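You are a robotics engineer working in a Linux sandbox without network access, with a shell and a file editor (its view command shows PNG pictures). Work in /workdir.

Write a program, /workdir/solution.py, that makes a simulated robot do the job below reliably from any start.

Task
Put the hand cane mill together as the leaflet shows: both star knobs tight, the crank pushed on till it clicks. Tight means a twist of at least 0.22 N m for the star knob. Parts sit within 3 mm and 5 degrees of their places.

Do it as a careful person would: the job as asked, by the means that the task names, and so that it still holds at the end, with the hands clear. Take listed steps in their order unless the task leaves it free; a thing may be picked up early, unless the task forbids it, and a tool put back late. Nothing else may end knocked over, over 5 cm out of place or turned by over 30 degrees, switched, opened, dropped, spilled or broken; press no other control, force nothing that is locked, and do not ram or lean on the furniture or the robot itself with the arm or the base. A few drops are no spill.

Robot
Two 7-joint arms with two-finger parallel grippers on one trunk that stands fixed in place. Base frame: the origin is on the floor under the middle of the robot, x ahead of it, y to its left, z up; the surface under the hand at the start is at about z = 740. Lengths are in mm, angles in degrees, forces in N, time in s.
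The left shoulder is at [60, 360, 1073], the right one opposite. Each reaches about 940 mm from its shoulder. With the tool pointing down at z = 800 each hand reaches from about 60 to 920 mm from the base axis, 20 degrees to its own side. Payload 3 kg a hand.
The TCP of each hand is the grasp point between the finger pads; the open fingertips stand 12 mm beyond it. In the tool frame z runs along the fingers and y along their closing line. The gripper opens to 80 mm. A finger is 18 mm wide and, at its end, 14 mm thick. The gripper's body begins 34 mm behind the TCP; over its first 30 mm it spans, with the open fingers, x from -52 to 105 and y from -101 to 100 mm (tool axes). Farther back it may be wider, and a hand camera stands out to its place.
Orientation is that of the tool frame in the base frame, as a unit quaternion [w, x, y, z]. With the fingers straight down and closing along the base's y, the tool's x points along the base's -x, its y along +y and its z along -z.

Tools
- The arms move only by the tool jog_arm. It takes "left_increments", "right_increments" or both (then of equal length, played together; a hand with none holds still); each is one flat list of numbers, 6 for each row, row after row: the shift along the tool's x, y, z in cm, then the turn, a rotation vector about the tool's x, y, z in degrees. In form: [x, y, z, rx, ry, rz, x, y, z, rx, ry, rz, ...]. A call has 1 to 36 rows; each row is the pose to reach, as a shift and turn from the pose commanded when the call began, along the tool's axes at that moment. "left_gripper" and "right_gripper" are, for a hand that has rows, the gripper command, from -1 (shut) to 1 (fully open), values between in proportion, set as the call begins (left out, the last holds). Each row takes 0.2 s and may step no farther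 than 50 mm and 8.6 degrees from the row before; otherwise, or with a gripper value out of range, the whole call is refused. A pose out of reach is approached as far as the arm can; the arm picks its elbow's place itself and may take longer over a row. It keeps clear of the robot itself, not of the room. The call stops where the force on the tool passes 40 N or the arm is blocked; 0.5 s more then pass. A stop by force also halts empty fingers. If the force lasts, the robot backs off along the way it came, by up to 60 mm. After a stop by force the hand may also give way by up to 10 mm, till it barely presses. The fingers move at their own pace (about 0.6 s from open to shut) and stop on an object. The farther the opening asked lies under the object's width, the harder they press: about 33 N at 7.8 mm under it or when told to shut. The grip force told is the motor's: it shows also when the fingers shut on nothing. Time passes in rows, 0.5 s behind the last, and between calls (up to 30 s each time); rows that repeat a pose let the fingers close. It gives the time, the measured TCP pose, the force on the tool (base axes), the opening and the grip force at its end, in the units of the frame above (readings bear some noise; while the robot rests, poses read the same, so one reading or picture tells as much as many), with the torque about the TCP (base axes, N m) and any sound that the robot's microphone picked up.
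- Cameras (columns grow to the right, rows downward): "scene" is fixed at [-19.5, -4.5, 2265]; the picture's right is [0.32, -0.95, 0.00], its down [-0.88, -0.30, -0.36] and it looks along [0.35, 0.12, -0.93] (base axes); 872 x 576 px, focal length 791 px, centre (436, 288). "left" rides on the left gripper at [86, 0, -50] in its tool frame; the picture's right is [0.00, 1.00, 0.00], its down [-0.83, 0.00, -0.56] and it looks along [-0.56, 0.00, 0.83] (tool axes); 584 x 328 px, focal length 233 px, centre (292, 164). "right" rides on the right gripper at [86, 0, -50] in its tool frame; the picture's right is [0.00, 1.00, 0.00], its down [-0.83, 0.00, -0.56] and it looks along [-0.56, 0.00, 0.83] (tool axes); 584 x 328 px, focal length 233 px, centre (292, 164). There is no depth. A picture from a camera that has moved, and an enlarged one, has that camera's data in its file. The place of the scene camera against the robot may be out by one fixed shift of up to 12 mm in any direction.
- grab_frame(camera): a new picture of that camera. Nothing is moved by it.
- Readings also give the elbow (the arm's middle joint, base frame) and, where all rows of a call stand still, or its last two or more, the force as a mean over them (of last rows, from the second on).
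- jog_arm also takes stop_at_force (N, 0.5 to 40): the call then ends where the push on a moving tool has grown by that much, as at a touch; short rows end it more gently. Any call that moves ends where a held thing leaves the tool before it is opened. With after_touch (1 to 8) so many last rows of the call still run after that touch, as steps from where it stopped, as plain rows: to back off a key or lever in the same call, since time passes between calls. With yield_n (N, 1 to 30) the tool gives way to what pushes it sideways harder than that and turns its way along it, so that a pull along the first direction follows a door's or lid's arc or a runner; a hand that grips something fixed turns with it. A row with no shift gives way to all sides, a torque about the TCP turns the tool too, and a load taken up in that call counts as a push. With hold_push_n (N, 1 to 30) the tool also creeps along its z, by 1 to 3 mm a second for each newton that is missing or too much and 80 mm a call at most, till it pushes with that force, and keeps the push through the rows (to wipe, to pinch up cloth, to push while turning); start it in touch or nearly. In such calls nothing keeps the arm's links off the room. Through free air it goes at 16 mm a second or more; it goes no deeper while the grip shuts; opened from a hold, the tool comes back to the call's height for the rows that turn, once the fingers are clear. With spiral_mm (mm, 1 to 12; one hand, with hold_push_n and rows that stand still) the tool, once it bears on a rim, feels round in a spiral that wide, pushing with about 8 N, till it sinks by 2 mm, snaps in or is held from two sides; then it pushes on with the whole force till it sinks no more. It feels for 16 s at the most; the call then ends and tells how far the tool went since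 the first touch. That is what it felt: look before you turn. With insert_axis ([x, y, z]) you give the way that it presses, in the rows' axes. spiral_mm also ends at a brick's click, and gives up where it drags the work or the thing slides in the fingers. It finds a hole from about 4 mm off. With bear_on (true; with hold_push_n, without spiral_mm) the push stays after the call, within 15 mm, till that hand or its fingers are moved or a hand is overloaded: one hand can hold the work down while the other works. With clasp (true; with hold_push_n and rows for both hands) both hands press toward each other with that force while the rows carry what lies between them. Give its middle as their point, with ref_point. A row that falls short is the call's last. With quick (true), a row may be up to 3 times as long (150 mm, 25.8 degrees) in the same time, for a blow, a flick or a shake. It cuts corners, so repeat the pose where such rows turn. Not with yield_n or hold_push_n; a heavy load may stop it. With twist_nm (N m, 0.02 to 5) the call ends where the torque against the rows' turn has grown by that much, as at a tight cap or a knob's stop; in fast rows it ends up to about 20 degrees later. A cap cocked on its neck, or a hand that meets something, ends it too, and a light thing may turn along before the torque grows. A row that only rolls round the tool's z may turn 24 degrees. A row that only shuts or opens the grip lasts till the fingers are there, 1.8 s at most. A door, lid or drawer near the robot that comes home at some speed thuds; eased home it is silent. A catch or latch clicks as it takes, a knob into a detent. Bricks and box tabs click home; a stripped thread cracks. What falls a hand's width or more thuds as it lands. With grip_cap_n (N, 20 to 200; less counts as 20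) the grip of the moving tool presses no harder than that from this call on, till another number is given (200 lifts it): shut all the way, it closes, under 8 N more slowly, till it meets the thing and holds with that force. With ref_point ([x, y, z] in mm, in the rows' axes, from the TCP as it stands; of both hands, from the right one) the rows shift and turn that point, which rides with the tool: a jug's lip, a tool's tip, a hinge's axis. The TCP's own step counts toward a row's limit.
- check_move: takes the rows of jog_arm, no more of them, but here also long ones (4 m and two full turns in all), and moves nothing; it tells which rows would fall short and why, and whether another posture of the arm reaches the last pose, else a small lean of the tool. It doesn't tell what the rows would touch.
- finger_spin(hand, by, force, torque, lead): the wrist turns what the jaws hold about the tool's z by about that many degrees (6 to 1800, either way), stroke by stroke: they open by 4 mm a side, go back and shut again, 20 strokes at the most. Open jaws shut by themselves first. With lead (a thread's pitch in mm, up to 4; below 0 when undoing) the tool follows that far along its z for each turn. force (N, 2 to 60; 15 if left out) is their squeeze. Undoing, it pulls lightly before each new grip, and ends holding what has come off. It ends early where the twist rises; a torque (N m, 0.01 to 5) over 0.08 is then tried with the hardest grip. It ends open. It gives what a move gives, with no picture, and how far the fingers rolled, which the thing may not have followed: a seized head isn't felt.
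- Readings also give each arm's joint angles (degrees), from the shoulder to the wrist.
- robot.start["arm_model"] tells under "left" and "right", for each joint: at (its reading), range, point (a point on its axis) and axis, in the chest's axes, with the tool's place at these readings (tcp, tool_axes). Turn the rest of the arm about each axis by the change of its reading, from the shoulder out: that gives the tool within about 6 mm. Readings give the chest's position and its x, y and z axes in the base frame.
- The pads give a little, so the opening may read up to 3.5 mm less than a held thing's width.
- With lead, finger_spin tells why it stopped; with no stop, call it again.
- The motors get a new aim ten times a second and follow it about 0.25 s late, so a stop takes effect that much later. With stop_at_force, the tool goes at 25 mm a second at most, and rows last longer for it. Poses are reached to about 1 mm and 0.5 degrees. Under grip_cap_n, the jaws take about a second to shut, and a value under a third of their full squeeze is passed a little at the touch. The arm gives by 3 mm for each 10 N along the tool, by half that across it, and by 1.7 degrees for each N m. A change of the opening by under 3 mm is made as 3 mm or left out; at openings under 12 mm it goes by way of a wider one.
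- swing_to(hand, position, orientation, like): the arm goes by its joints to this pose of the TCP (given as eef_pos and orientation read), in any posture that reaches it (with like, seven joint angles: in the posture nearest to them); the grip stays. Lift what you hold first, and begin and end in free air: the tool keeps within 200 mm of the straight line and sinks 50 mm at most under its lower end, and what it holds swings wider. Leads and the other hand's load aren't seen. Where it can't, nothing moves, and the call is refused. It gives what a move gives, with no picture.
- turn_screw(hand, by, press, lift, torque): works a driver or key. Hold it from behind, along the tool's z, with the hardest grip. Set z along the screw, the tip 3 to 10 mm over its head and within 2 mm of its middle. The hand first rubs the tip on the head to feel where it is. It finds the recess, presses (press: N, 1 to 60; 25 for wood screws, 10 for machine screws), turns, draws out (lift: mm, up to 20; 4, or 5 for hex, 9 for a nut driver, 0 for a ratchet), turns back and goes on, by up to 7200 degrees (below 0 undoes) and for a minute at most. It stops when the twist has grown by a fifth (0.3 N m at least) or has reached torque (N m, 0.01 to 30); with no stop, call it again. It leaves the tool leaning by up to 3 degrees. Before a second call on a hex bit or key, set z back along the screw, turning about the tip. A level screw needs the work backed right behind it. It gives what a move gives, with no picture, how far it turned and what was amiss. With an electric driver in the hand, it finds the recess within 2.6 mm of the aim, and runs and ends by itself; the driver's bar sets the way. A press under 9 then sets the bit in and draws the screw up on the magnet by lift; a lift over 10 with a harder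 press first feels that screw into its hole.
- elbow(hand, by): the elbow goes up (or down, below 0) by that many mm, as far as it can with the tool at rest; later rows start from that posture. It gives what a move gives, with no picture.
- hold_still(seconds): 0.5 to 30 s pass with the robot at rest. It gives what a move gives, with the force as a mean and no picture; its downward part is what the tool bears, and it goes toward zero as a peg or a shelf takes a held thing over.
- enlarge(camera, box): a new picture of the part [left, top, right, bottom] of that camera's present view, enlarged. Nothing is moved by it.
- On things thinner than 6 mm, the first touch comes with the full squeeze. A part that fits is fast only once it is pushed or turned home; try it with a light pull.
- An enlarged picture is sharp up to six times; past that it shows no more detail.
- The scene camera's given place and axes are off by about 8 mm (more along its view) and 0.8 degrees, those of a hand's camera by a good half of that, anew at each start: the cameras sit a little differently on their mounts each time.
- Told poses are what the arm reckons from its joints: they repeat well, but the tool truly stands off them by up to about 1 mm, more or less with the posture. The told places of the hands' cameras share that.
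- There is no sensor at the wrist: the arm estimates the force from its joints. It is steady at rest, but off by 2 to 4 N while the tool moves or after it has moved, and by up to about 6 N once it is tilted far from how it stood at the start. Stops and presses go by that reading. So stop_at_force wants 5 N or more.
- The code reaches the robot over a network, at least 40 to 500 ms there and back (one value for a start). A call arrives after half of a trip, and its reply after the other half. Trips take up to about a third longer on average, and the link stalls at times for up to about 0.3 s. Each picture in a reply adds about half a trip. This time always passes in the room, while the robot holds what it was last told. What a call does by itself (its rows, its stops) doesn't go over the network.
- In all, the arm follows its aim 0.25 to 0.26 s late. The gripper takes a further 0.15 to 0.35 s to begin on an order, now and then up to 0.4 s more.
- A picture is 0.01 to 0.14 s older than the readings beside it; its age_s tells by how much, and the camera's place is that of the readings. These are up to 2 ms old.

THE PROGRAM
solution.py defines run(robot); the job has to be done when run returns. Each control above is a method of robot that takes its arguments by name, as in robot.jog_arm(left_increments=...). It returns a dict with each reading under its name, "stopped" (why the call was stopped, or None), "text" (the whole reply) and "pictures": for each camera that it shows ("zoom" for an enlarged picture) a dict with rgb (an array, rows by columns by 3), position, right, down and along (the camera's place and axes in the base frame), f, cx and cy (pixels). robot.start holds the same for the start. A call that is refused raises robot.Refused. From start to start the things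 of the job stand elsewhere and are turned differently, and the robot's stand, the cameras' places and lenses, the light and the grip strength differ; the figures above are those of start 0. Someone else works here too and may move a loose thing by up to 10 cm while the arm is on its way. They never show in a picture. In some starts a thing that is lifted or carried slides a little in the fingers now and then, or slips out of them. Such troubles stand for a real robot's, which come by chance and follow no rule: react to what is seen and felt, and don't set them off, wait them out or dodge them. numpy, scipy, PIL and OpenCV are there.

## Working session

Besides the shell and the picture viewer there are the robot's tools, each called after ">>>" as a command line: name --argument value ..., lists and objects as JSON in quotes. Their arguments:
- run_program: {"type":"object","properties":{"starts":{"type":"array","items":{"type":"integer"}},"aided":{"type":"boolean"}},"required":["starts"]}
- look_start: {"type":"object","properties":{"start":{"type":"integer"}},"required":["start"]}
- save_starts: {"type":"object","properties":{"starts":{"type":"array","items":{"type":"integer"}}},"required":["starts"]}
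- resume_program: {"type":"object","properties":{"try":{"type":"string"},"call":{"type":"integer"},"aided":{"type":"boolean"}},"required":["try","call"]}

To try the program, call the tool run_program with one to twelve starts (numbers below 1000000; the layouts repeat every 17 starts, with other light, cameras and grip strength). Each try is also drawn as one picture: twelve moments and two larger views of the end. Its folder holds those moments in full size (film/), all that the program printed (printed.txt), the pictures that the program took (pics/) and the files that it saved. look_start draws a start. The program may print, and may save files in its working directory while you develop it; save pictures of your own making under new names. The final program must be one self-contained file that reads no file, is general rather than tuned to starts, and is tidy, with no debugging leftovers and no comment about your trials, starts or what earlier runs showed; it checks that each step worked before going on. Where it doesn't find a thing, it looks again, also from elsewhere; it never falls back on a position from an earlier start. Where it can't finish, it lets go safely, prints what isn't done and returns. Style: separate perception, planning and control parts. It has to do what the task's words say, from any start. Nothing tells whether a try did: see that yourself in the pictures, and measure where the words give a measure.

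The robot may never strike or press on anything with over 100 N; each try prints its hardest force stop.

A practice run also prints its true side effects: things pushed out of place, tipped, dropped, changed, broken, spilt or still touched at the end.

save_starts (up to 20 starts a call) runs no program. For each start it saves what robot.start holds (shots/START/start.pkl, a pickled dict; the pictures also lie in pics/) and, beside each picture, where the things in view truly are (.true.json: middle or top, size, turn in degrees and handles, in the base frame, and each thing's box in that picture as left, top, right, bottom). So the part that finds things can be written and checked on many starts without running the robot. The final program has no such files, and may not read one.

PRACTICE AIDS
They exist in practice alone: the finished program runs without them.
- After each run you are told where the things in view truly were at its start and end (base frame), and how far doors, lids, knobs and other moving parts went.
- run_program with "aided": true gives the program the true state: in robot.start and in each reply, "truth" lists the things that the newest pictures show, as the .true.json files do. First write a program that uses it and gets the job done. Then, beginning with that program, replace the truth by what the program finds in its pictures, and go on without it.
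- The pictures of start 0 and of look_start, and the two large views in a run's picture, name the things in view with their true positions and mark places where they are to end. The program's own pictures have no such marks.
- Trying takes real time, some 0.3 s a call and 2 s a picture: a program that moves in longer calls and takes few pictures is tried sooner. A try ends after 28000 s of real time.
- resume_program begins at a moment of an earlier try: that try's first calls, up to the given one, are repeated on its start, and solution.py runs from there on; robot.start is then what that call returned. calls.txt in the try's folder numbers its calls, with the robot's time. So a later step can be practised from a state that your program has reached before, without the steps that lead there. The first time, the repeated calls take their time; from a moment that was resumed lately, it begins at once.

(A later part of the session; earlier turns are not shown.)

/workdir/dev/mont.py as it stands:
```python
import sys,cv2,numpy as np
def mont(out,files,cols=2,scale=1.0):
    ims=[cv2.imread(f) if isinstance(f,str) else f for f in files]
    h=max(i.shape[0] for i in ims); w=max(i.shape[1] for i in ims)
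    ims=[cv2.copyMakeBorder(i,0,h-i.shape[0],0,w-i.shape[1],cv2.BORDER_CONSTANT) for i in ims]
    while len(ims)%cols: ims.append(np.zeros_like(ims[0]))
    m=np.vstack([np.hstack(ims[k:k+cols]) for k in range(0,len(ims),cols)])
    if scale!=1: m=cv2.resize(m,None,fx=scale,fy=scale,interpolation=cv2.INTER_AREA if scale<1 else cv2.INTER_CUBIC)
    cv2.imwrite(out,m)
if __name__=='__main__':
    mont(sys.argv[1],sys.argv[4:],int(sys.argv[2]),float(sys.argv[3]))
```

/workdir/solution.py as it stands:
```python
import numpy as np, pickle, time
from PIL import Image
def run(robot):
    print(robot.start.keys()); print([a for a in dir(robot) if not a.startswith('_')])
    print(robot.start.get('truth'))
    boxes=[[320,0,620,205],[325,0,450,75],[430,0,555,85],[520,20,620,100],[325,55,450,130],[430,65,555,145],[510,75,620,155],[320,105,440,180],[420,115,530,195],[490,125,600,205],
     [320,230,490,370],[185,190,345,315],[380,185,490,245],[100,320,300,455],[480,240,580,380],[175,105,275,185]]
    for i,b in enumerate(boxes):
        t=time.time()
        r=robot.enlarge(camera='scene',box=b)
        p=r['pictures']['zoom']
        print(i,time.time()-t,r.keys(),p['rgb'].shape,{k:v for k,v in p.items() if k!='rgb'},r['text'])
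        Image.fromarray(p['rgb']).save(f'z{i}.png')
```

View /workdir/view/a.jpg

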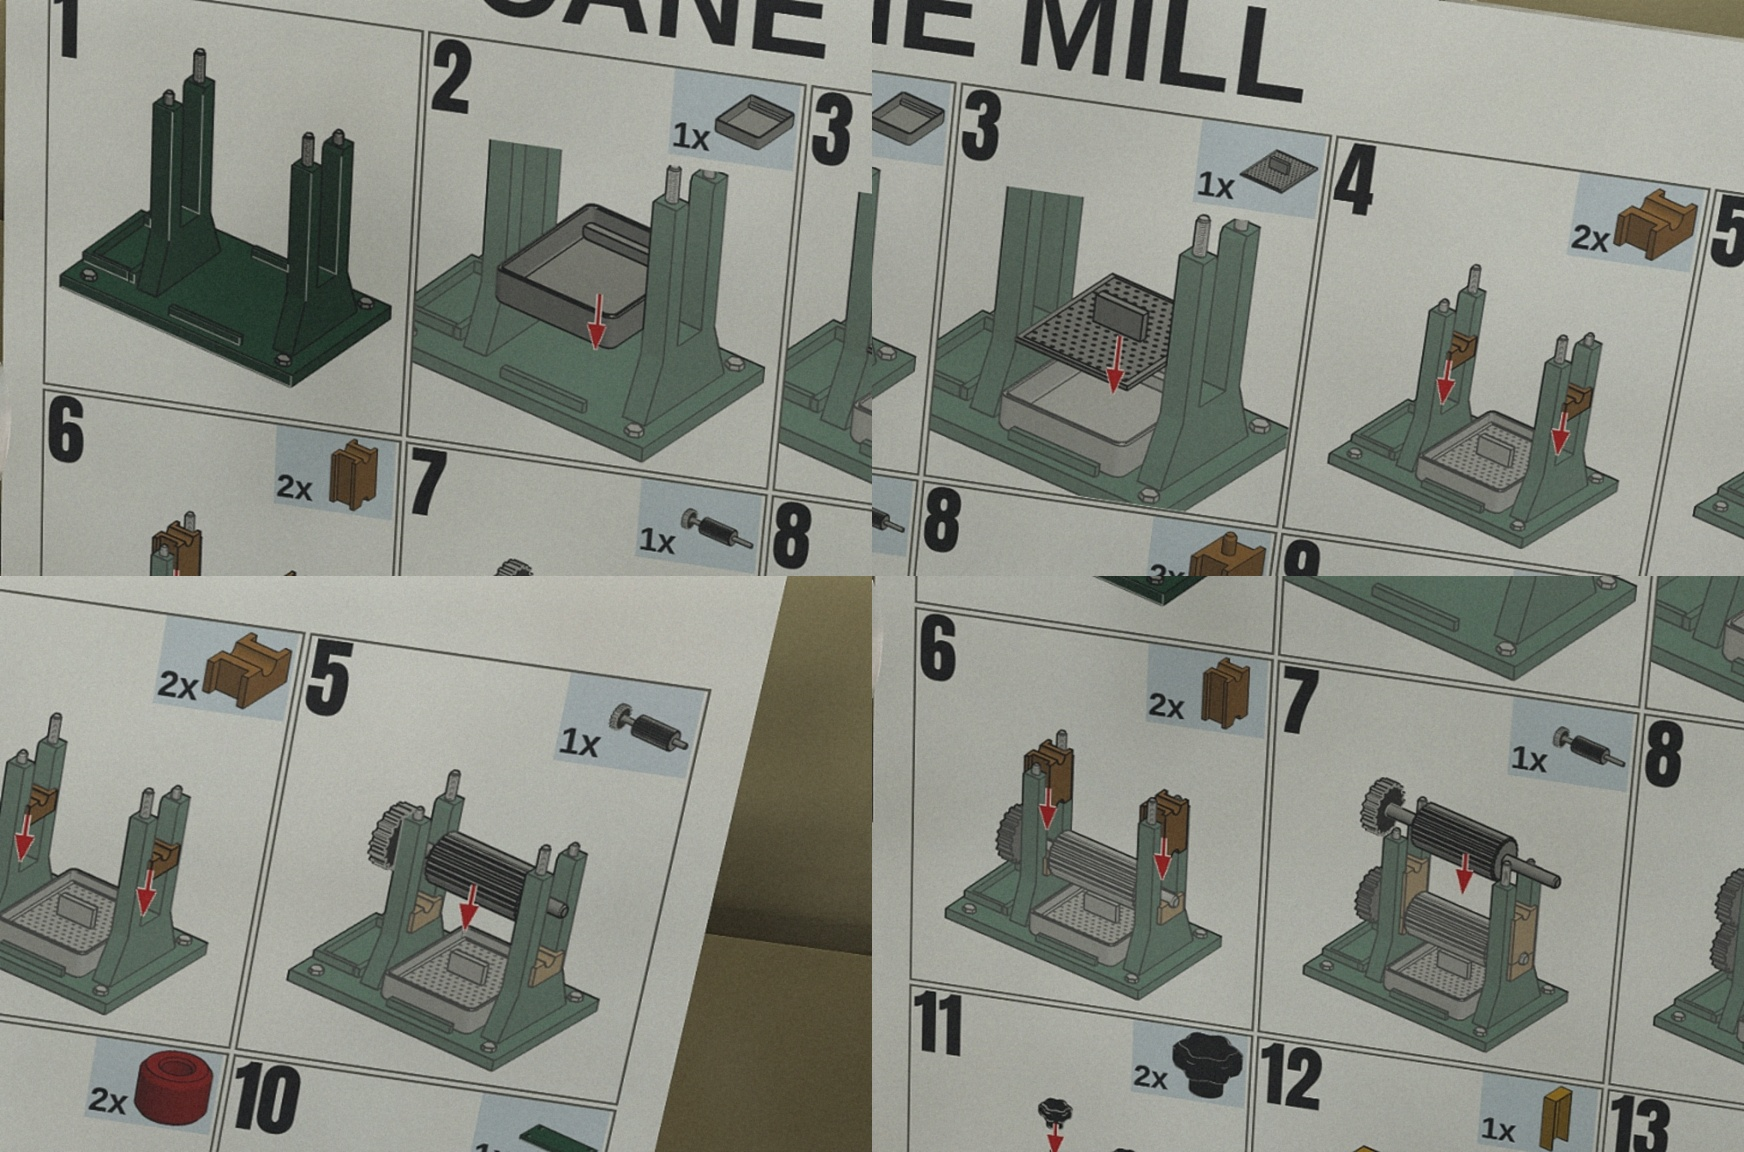

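View /workdir/view/b.jpg

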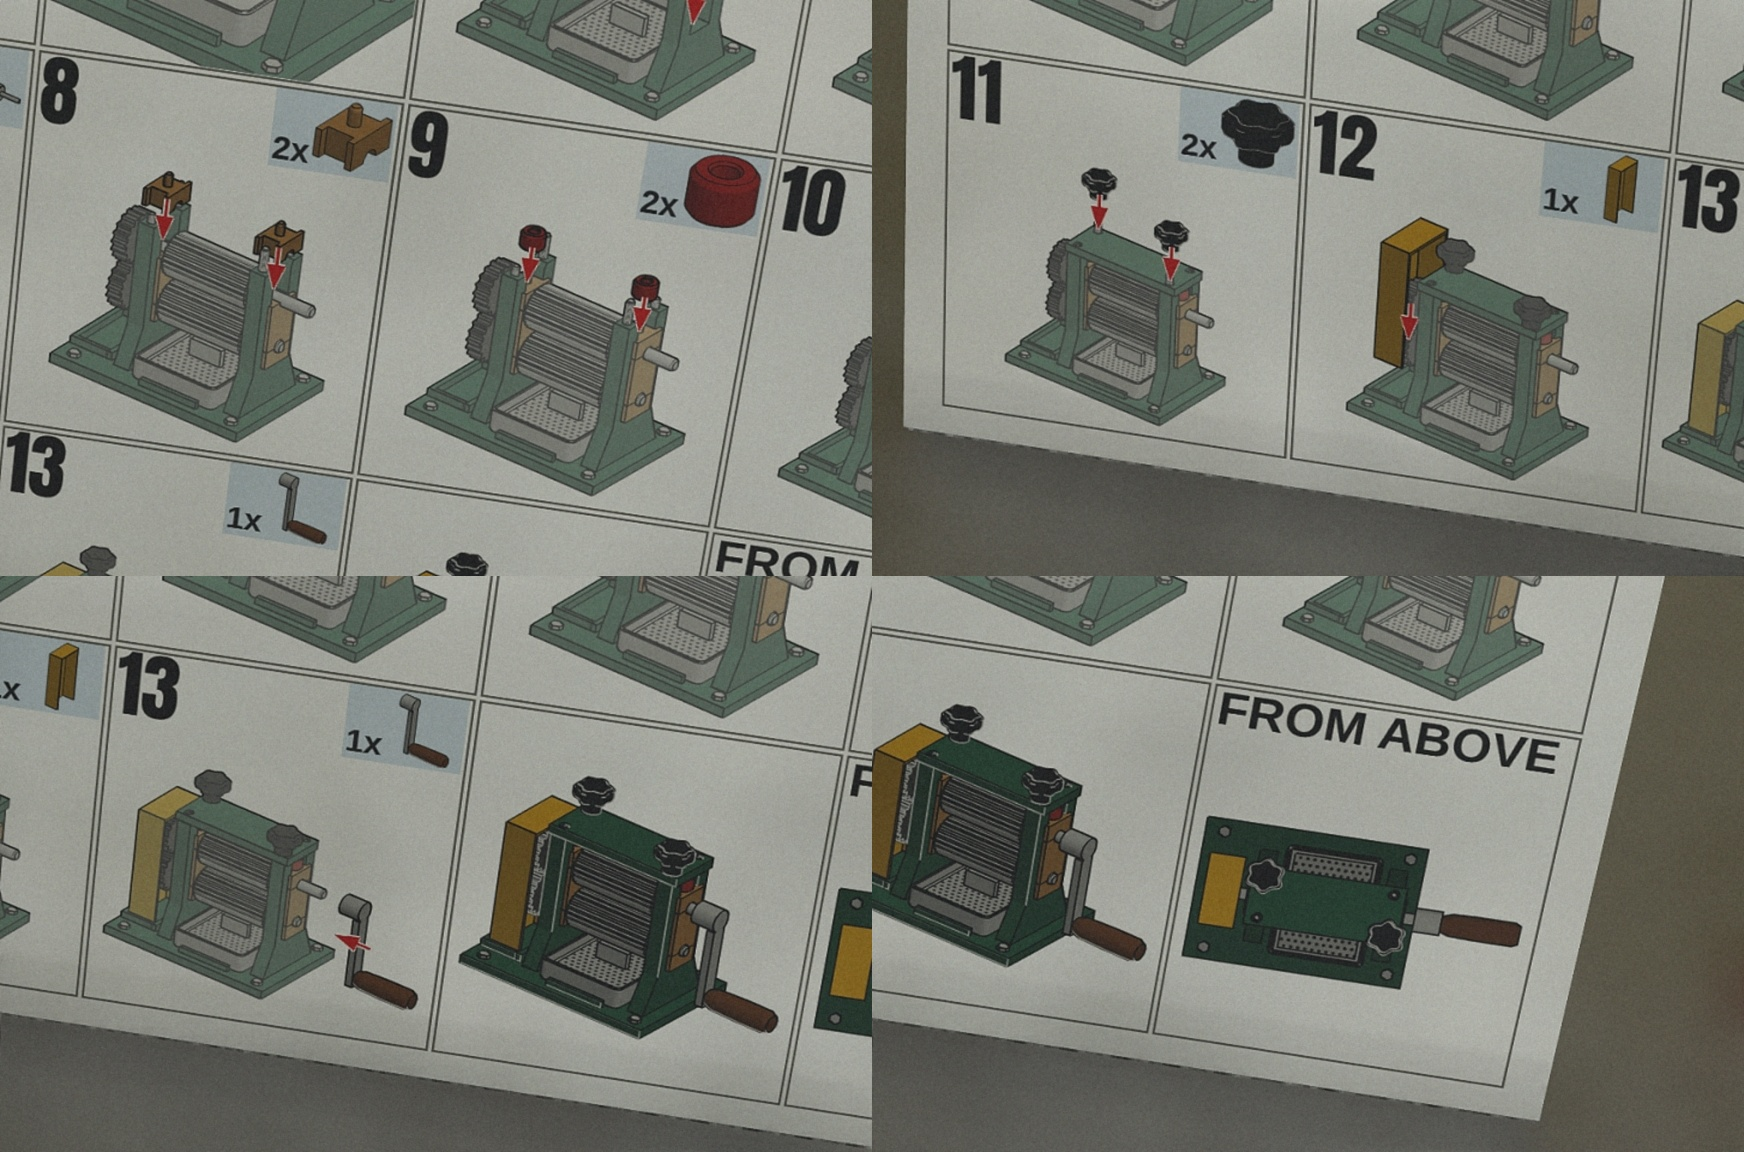

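View /workdir/view/c.jpg

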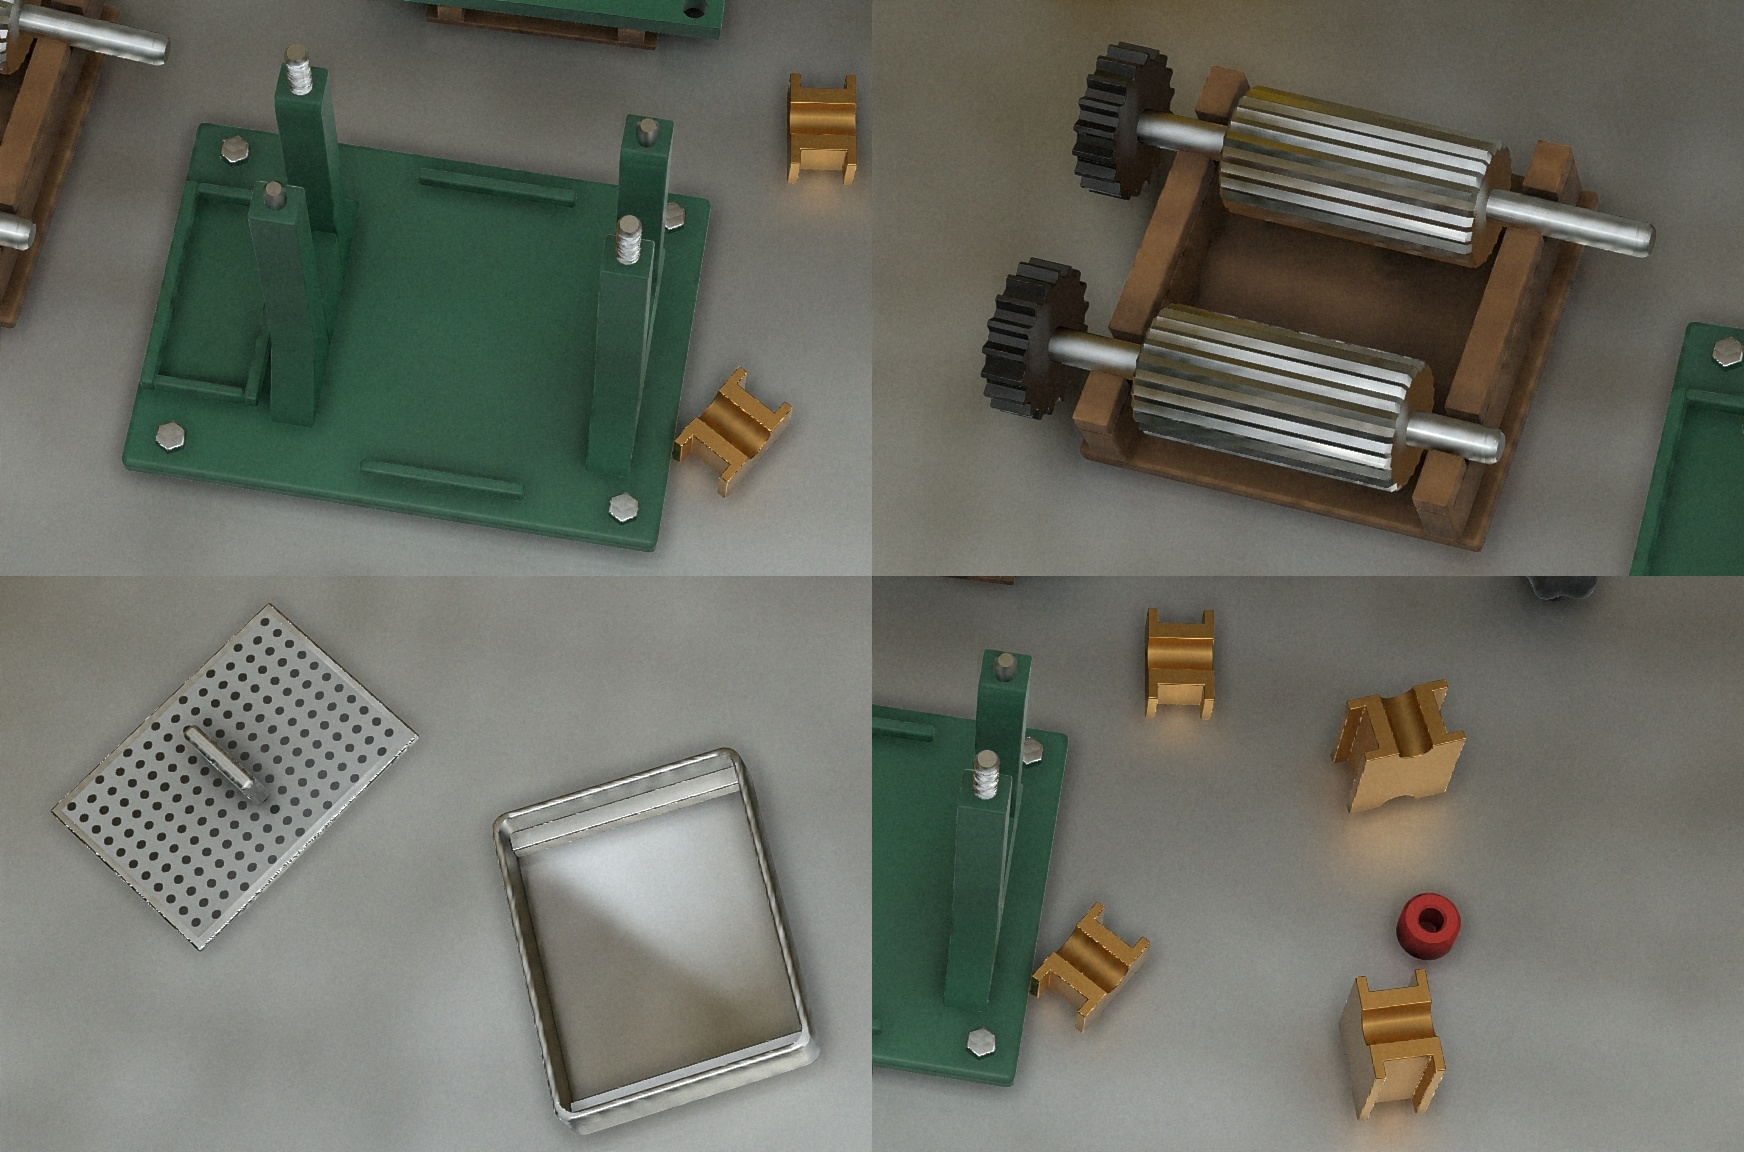

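```bash
cd /workdir && cat > dev/m2.py <<'E'
import json,collections
D=collections.defaultdict(list)
for i in range(17):
    t=json.load(open(f'shots/{i}/pics/000_scene.true.json'))['things']
    print(i,len(t),end='; ')
    for x in t: D[x['name']].append((i,x))
print()
for n,l in D.items():
    print(n,{tuple(x['size']) for i,x in l},{tuple(x['foot_top_z']) for i,x in l},{x['tilt'] for i,x in l},{k for i,x in l for k in x})
    if 'block' in n or 'buffer' in n or 'knob' in n:
        import numpy as np
        c=np.array([x['centre'] for i,x in l]); print('   ',c.min(0),c.max(0))
    else: print('   ',' '.join(f"{i}:({x['centre'][0]:.0f},{x['centre'][1]:.0f},{x['yaw']:.0f})" for i,x in l))
E
python3 dev/m2.py
```

```text
0 16; 1 16; 2 16; 3 16; 4 16; 5 16; 6 16; 7 16; 8 16; 9 16; 10 16; 11 16; 12 16; 13 16; 14 16; 15 16; 16 16; 
juice pan {(86.0, 110.0, 24.0)} {(740.0, 764.0)} {0} {'tilt', 'name', 'box', 'centre', 'yaw', 'foot_top_z', 'size'}
    0:(355,92,-100) 1:(342,282,118) 2:(450,291,-43) 3:(408,289,3) 4:(398,294,-125) 5:(407,314,125) 6:(428,331,-37) 7:(439,226,17) 8:(526,415,153) 9:(546,269,-69) 10:(366,216,161) 11:(398,272,-67) 12:(501,329,-150) 13:(414,269,-110) 14:(410,290,-122) 15:(463,275,17) 16:(466,344,78)
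pulp sieve {(77.0, 101.0, 21.0)} {(740.0, 761.0)} {0} {'tilt', 'name', 'box', 'centre', 'yaw', 'foot_top_z', 'size'}
    0:(699,691,119) 1:(375,444,60) 2:(651,596,-52) 3:(606,702,-82) 4:(399,507,-83) 5:(537,515,32) 6:(447,506,90) 7:(685,520,-71) 8:(606,627,-25) 9:(474,387,-85) 10:(414,492,-74) 11:(524,490,11) 12:(585,648,-110) 13:(524,557,-109) 14:(376,546,66) 15:(478,526,-120) 16:(484,510,-76)
low bearing block {(25.0, 38.0, 18.0)} {(740.0, 758.0)} {0} {'tilt', 'name', 'box', 'centre', 'yaw', 'foot_top_z', 'size'}
    [ 351. -380.  749.] [827. 286. 749.]
tall bearing block {(25.0, 38.0, 49.0)} {(740.0, 789.0)} {0} {'tilt', 'name', 'box', 'centre', 'yaw', 'foot_top_z', 'size'}
    [ 391. -334.  764.] [898. 304. 764.]
pinned bearing block {(25.0, 38.0, 30.0)} {(740.0, 770.0)} {0} {'tilt', 'name', 'box', 'centre', 'yaw', 'foot_top_z', 'size'}
    [ 300. -452.  755.] [891. 277. 755.]
rubber buffer {(22.0, 22.0, 16.0)} {(740.0, 756.0)} {0} {'tilt', 'name', 'box', 'centre', 'yaw', 'foot_top_z', 'size'}
    [ 342. -383.  748.] [825. 191. 748.]
short roller {(49.0, 49.0, 169.0)} {(747.0, 804.0)} {90} {'tilt', 'name', 'box', 'centre', 'yaw', 'foot_top_z', 'size'}
    0:(658,440,11) 1:(532,327,-4) 2:(726,360,4) 3:(611,478,-28) 4:(654,399,-1) 5:(694,396,21) 6:(661,290,-9) 7:(639,290,6) 8:(651,454,6) 9:(701,362,-12) 10:(605,440,31) 11:(652,422,-6) 12:(634,430,-4) 13:(627,377,17) 14:(637,508,-9) 15:(716,403,-1) 16:(612,475,15)
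long roller {(49.0, 49.0, 195.0)} {(747.0, 804.0)} {90} {'tilt', 'name', 'box', 'centre', 'yaw', 'foot_top_z', 'size'}
    0:(743,443,11) 1:(615,309,-4) 2:(811,353,4) 3:(679,428,-28) 4:(737,384,-1) 5:(777,413,21) 6:(741,263,-9) 7:(724,285,6) 8:(736,450,6) 9:(781,331,-12) 10:(684,472,31) 11:(734,400,-6) 12:(716,410,-4) 13:(711,389,17) 14:(718,482,-9) 15:(799,389,-1) 16:(697,485,15)
bridge plate {(138.0, 58.0, 10.0)} {(754.0, 764.0)} {0} {'tilt', 'name', 'box', 'centre', 'yaw', 'foot_top_z', 'size'}
    0:(709,127,-102) 1:(688,80,-88) 2:(796,119,-70) 3:(703,83,-75) 4:(682,184,-76) 5:(794,143,-73) 6:(758,4,-85) 7:(739,-3,-88) 8:(759,112,-101) 9:(770,140,-102) 10:(741,135,-87) 11:(709,27,-56) 12:(706,29,-115) 13:(688,101,-78) 14:(755,226,-101) 15:(777,80,-96) 16:(715,196,-66)
gear cover {(32.0, 72.0, 143.0)} {(740.0, 883.0)} {0} {'tilt', 'name', 'box', 'centre', 'yaw', 'foot_top_z', 'size'}
    0:(389,418,13) 1:(722,431,-164) 2:(861,562,-56) 3:(833,609,28) 4:(684,585,-40) 5:(721,572,-115) 6:(717,554,118) 7:(697,119,-14) 8:(791,638,158) 9:(457,508,-103) 10:(724,636,97) 11:(635,685,179) 12:(790,351,-2) 13:(642,560,-5) 14:(800,656,34) 15:(838,571,-144) 16:(704,684,67)
star knob {(34.0, 34.0, 28.0)} {(740.0, 768.0)} {0} {'tilt', 'name', 'box', 'centre', 'yaw', 'foot_top_z', 'size'}
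    [ 385. -407.  754.] [844. 124. 754.]
crank {(112.0, 24.0, 94.0)} {(738.0, 768.0)} {88} {'tilt', 'name', 'box', 'centre', 'yaw', 'foot_top_z', 'size'}
    16:(581,-154,-32)
```

View /workdir/view/m1.jpg

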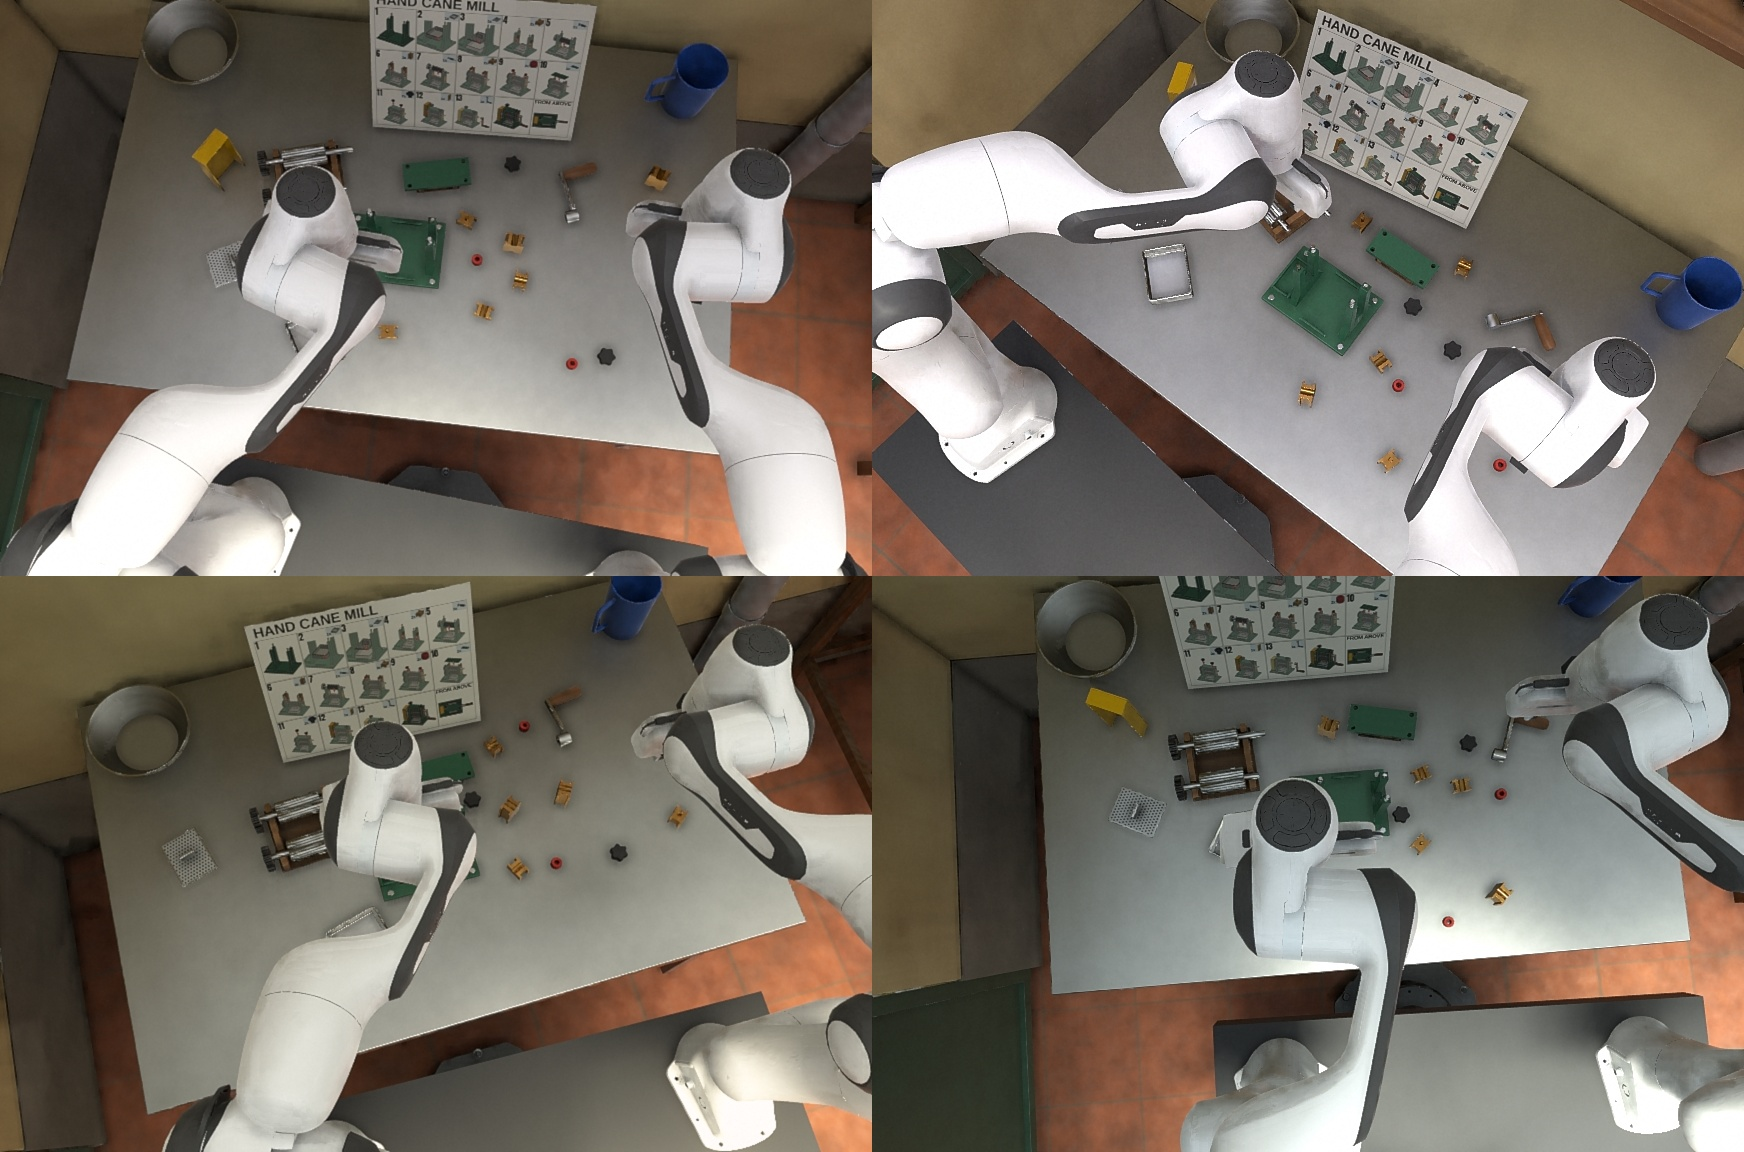

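View /workdir/runs/002_start1/film.png

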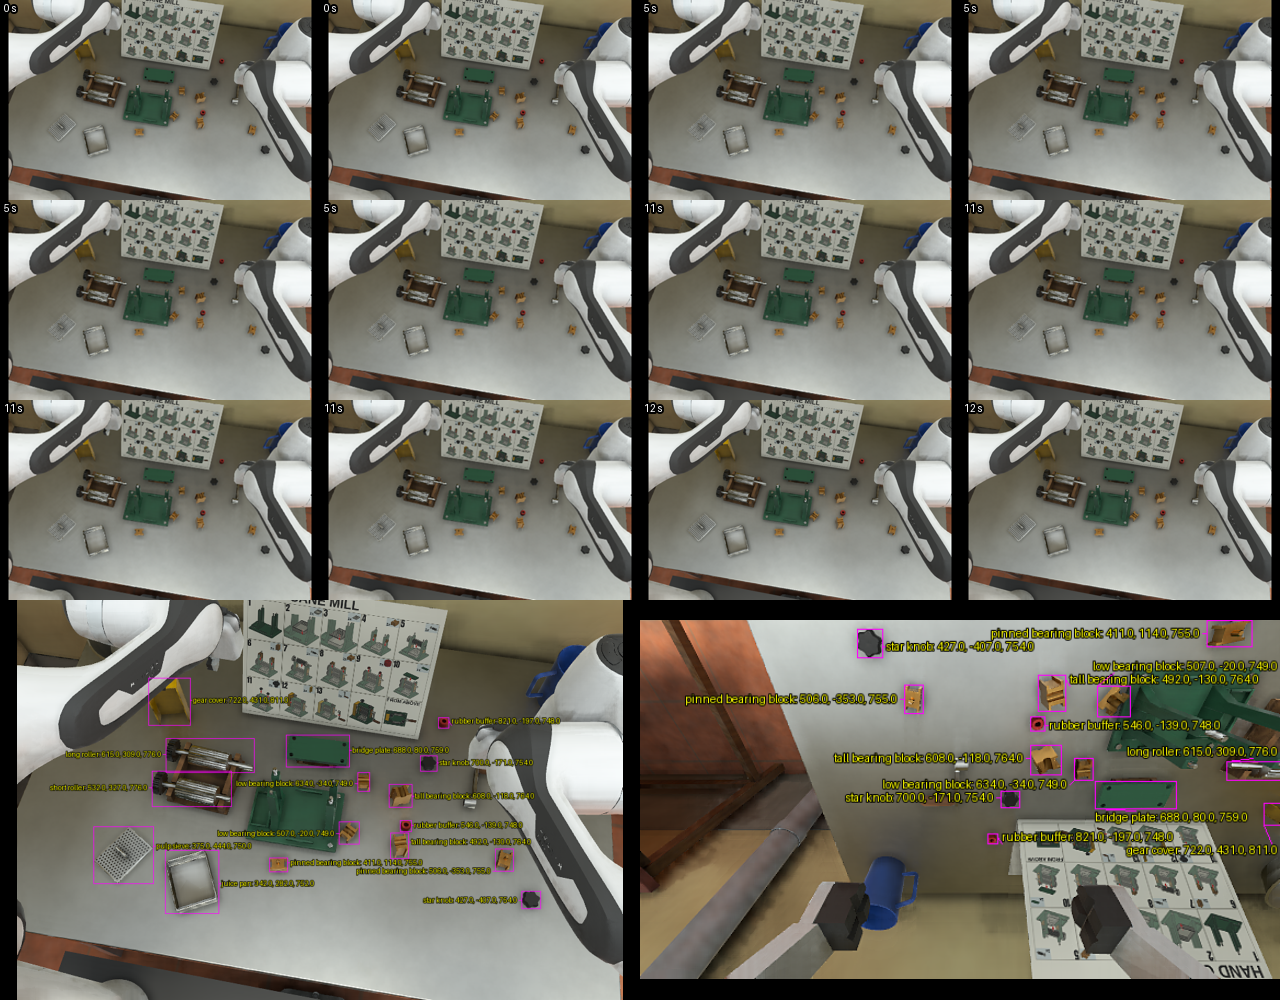

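```bash
cd /workdir
cat > dev/xlib.py <<'E'
import numpy as np, pickle, time, cv2
from scipy.spatial.transform import Rotation as Rot
def T(p=(0,0,0),R=None):
    M=np.eye(4); M[:3,3]=p
    if R is not None: M[:3,:3]=R
    return M
def rot(ax,deg): return Rot.from_euler(ax,deg,degrees=True).as_matrix()
DOWN=np.diag([-1.,1,-1])
class X:
    def __init__(s,robot):
        s.r=robot; s.st=dict(robot.start); s.n=0; s.k=0
    def call(s,name,**kw):
        t=time.time(); r=getattr(s.r,name)(**kw); s.n+=1
        for k,v in r.items():
            if k.startswith(('left_','right_','time')): s.st[k]=v
        extra={k:v for k,v in r.items() if not k.startswith(('left_','right_','chest','text','truth','pictures'))}
        print(s.n,name,'%.1fs'%(time.time()-t),extra,list(r.get('pictures',{})))
        return r
    def pose(s,h):
        q=s.st[h+'_orientation']; return T(s.st[h+'_eef_pos'],Rot.from_quat(q[1:]+q[:1]).as_matrix())
    def go(s,h,G,step=45,ang=8,grip=None,hold=0,**kw):
        while True:
            D=np.linalg.inv(s.pose(h))@G; rv=Rot.from_matrix(D[:3,:3]).as_rotvec(degrees=True)
            n=int(max(1,np.ceil(np.linalg.norm(D[:3,3])/step),np.ceil(np.linalg.norm(rv)/ang)))
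            rows=[np.r_[D[:3,3]/10,rv]*min(1,(i+1)/n) for i in range(min(n+hold,36))]
            a={h+'_increments':[float(x) for x in np.ravel(rows)]}
            if grip is not None: a[h+'_gripper']=grip/40-1
            r=s.call('jog_arm',**a,**kw)
            E=np.linalg.inv(G)@s.pose(h)
            print('    ',h,'err',(s.pose(h)[:3,3]-G[:3,3]).round(2),Rot.from_matrix(E[:3,:3]).as_rotvec(degrees=True).round(2),'q',s.st[h+'_joint angles'],'F',s.st[h+'_force'],'w',s.st[h+'_grip_width'])
            if n<=36 or r['stopped']: return r
    def pic(s,cam,tag,box=None):
        r=s.call('grab_frame',camera=cam) if box is None else s.call('enlarge',camera=cam,box=[int(b) for b in box])
        p=dict(list(r['pictures'].values())[0]); p['cam']=cam; p['tag']=tag
        p['tools']={h:s.pose(h) for h in('left','right')}; p['w']={h:s.st[h+'_grip_width'] for h in('left','right')}; p['truth']=r.get('truth')
        p['q']={h:s.st[h+'_joint angles'] for h in('left','right')}
        pickle.dump(p,open(f'p{s.k:03d}_{tag}.pkl','wb')); s.k+=1
        return p
def lookat(P,yaw,el,dist):
    "tool pose whose camera sees P in the middle; yaw 0: camera on the robot's side; el: degrees below level"
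    R=rot('z',yaw)@rot('y',el-55.8)@DOWN
    c=np.array(P,float)-R@np.array([-0.5618,0,0.8273])*dist
    return T(c-R@np.array([86,0,-50.]),R)
def zb(z,u=292,v=164): return [u-292/z,v-164/z,u+292/z,v+164/z]
E
cat > dev/e1.py <<'E'
def run(robot):
    x=X(robot)
    import os; print(os.getcwd(), os.listdir('/workdir') if os.path.exists('/workdir') else None)
    r=x.go('left',T([300,650,1150],rot('z',45)@DOWN)); print(r['text'])
    x.go('right',T([300,-650,1150],rot('z',-45)@DOWN))
    x.pic('scene','all')
    x.pic('scene','crank',[620,200,760,310])
    F=[525,100,810]
    for yaw,el,d in [(0,56,300),(45,56,300),(90,56,300),(135,60,300),(170,65,300),(90,85,300),(0,85,300),(-45,56,300),(0,30,300),(60,30,300)]:
        x.go('right',lookat(F,yaw,el,d)); x.pic('right','frame',zb(1.7))
    for yaw,el in [(0,25),(90,25),(45,80)]:
        x.go('right',T([500,-200,1050],rot('z',yaw)@DOWN))
        x.go('right',lookat([640,-285,752],yaw,el,250)); x.pic('right','crank',zb(2.3))
    x.go('right',lookat([427,-407,752],0,80,200)); x.pic('right','knob',zb(5))
    x.go('right',lookat([427,-407,752],0,22,200)); x.pic('right','knob',zb(5))
    x.go('right',lookat([506,-353,755],0,22,200)); x.pic('right','pinned',zb(5))
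    x.go('right',lookat([506,-353,755],45,60,200)); x.pic('right','pinned',zb(5))
    x.go('right',lookat([506,-353,755],80,22,200)); x.pic('right','pinned',zb(5))
    x.go('right',lookat([492,-130,764],108,22,220)); x.pic('right','tall',zb(4))
    x.go('right',lookat([492,-130,764],18,85,220)); x.pic('right','tall',zb(4))
    x.go('right',lookat([492,-130,764],18,22,220)); x.pic('right','tall',zb(4))
    x.go('right',T([300,-650,1150],rot('z',-45)@DOWN))
    for yaw,el,d in [(0,56,300),(-45,56,300),(-90,56,300),(-135,60,300),(-170,65,300),(-90,85,300),(0,85,300),(45,56,300),(-30,30,300)]:
        x.go('left',lookat(F,yaw,el,d)); x.pic('left','frame',zb(1.7))
    x.go('left',T([500,200,1100],DOWN))
    x.go('right',lookat([500,200,1170],90,10,420))
    for yaw,g in [(0,80),(-90,80),(-90,20),(-180,20)]:
        x.go('left',T([500,200,1100],rot('z',yaw)@DOWN),grip=g,hold=5); x.pic('right','hand',zb(1.5)); x.pic('right','hand',zb(4,292,185))
    x.pic('left','own')
    print(robot.check_move(left_increments=[0,0,-90,0,0,0,0,0,0,0,0,170]))
E
cat dev/xlib.py dev/e1.py > solution.py
```

```text
(no output)
```

>>> run_program --starts '[1]' --aided true

```text
start 1: the program ran to its end; ended at 139 s after 84 calls; force stops 0; side effects: none; picture: runs/003_start1/film.png
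truly, at the start (base frame, mm): juice pan middle [342.0, 282.0, 752.0], turned 118.0 degrees; pulp sieve middle [375.0, 444.0, 750.0], turned 60.0 degrees; low bearing block middle [634.0, -34.0, 749.0], turned -81.0 degrees; tall bearing block middle [492.0, -130.0, 764.0], turned 108.0 degrees; pinned bearing block middle [411.0, 114.0, 755.0], turned -169.0 degrees; rubber buffer middle [546.0, -139.0, 748.0], turned 92.0 degrees; low bearing block middle [507.0, -20.0, 749.0], turned -120.0 degrees; tall bearing block middle [608.0, -118.0, 764.0], turned -156.0 degrees; pinned bearing block middle [506.0, -353.0, 755.0], turned 80.0 degrees; rubber buffer middle [821.0, -197.0, 748.0], turned -139.0 degrees; short roller middle [532.0, 327.0, 776.0], turned -4.0 degrees; long roller middle [615.0, 309.0, 776.0], turned -4.0 degrees; bridge plate middle [688.0, 80.0, 759.0], turned -88.0 degrees; gear cover middle [722.0, 431.0, 811.0], turned -164.0 degrees; star knob middle [427.0, -407.0, 754.0], turned -103.0 degrees; star knob middle [700.0, -171.0, 754.0], turned -49.0 degrees
truly, at the end (base frame, mm): juice pan middle [342.0, 282.0, 752.0], turned 118.0 degrees; pulp sieve middle [375.0, 444.0, 750.0], turned 60.0 degrees; low bearing block middle [634.0, -34.0, 749.0], turned -81.0 degrees; tall bearing block middle [492.0, -130.0, 764.0], turned 108.0 degrees; pinned bearing block middle [411.0, 114.0, 755.0], turned -169.0 degrees; rubber buffer middle [546.0, -139.0, 748.0], turned 92.0 degrees; low bearing block middle [507.0, -20.0, 749.0], turned -120.0 degrees; tall bearing block middle [608.0, -118.0, 764.0], turned -156.0 degrees; pinned bearing block middle [506.0, -353.0, 755.0], turned 80.0 degrees; rubber buffer middle [821.0, -197.0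, 748.0], turned -139.0 degrees; short roller middle [532.0, 327.0, 776.0], turned -4.0 degrees; long roller middle [615.0, 309.0, 776.0], turned -4.0 degrees; bridge plate middle [688.0, 80.0, 759.0], turned -88.0 degrees; star knob middle [427.0, -407.0, 754.0], turned -103.0 degrees; star knob middle [700.0, -171.0, 754.0], turned -49.0 degrees; crank middle [668.0, -307.0, 753.0], turned -1.0 degrees
', 'left hand would fall short': 'row 1, 2 (row 1: the arm is stretched; short by 524.0 mm and 0.0 degrees; another posture of the arm reaches the last pose)', 'truth': [{'name': 'juice pan', 'centre': [342.0, 282.0, 752.0], 'size': [86.0, 110.0, 24.0], 'yaw': 118.0, 'tilt': 0, 'foot_top_z': [740.0, 764.0]}, {'name': 'pulp sieve', 'centre': [375.0, 444.0, 750.0], 'size': [77.0, 101.0, 21.0], 'yaw': 60.0, 'tilt': 0, 'foot_top_z': [740.0, 761.0]}, {'name': 'low bearing block', 'centre': [634.0, -34.0, 749.0], 'size': [25.0, 38.0, 18.0], 'yaw': -81.0, 'tilt': 0, 'foot_top_z': [740.0, 758.0]}, {'name': 'tall bearing block', 'centre': [492.0, -130.0, 764.0], 'size': [25.0, 38.0, 49.0], 'yaw': 108.0, 'tilt': 0, 'foot_top_z': [740.0, 789.0]}, {'name': 'pinned bearing block', 'centre': [411.0, 114.0, 755.0], 'size': [25.0, 38.0, 30.0], 'yaw': -169.0, 'tilt': 0, 'foot_top_z': [740.0, 770.0]}, {'name': 'rubber buffer', 'centre': [546.0, -139.0, 748.0], 'size': [22.0, 22.0, 16.0], 'yaw': 92.0, 'tilt': 0, 'foot_top_z': [740.0, 756.0]}, {'name': 'low bearing block', 'centre': [507.0, -20.0, 749.0], 'size': [25.0, 38.0, 18.0], 'yaw': -120.0, 'tilt': 0, 'foot_top_z': [740.0, 758.0]}, {'name': 'tall bearing block', 'centre': [608.0, -118.0, 764.0], 'size': [25.0, 38.0, 49.0], 'yaw': -156.0, 'tilt': 0, 'foot_top_z': [740.0, 789.0]}, {'name': 'pinned bearing block', 'centre': [506.0, -353.0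, 755.0], 'size': [25.0, 38.0, 30.0], 'yaw': 80.0, 'tilt': 0, 'foot_top_z': [740.0, 770.0]}, {'name': 'rubber buffer', 'centre': [821.0, -197.0, 748.0], 'size': [22.0, 22.0, 16.0], 'yaw': -139.0, 'tilt': 0, 'foot_top_z': [740.0, 756.0]}, {'name': 'short roller', 'centre': [532.0, 327.0, 776.0], 'size': [49.0, 49.0, 169.0], 'yaw': -4.0, 'tilt': 90, 'foot_top_z': [747.0, 804.0]}, {'name': 'long roller', 'centre': [615.0, 309.0, 776.0], 'size': [49.0, 49.0, 195.0], 'yaw': -4.0, 'tilt': 90, 'foot_top_z': [747.0, 804.0]}, {'name': 'bridge plate', 'centre': [688.0, 80.0, 759.0], 'size': [138.0, 58.0, 10.0], 'yaw': -88.0, 'tilt': 0, 'foot_top_z': [754.0, 764.0]}, {'name': 'gear cover', 'centre': [722.0, 431.0, 811.0], 'size': [32.0, 72.0, 143.0], 'yaw': -164.0, 'tilt': 0, 'foot_top_z': [740.0, 883.0]}, {'name': 'star knob', 'centre': [427.0, -407.0, 754.0], 'size': [34.0, 34.0, 28.0], 'yaw': -103.0, 'tilt': 0, 'foot_top_z': [740.0, 768.0]}, {'name': 'star knob', 'centre': [700.0, -171.0, 754.0], 'size': [34.0, 34.0, 28.0], 'yaw': -49.0, 'tilt': 0, 'foot_top_z': [740.0, 768.0]}], 'pictures': {}}
```

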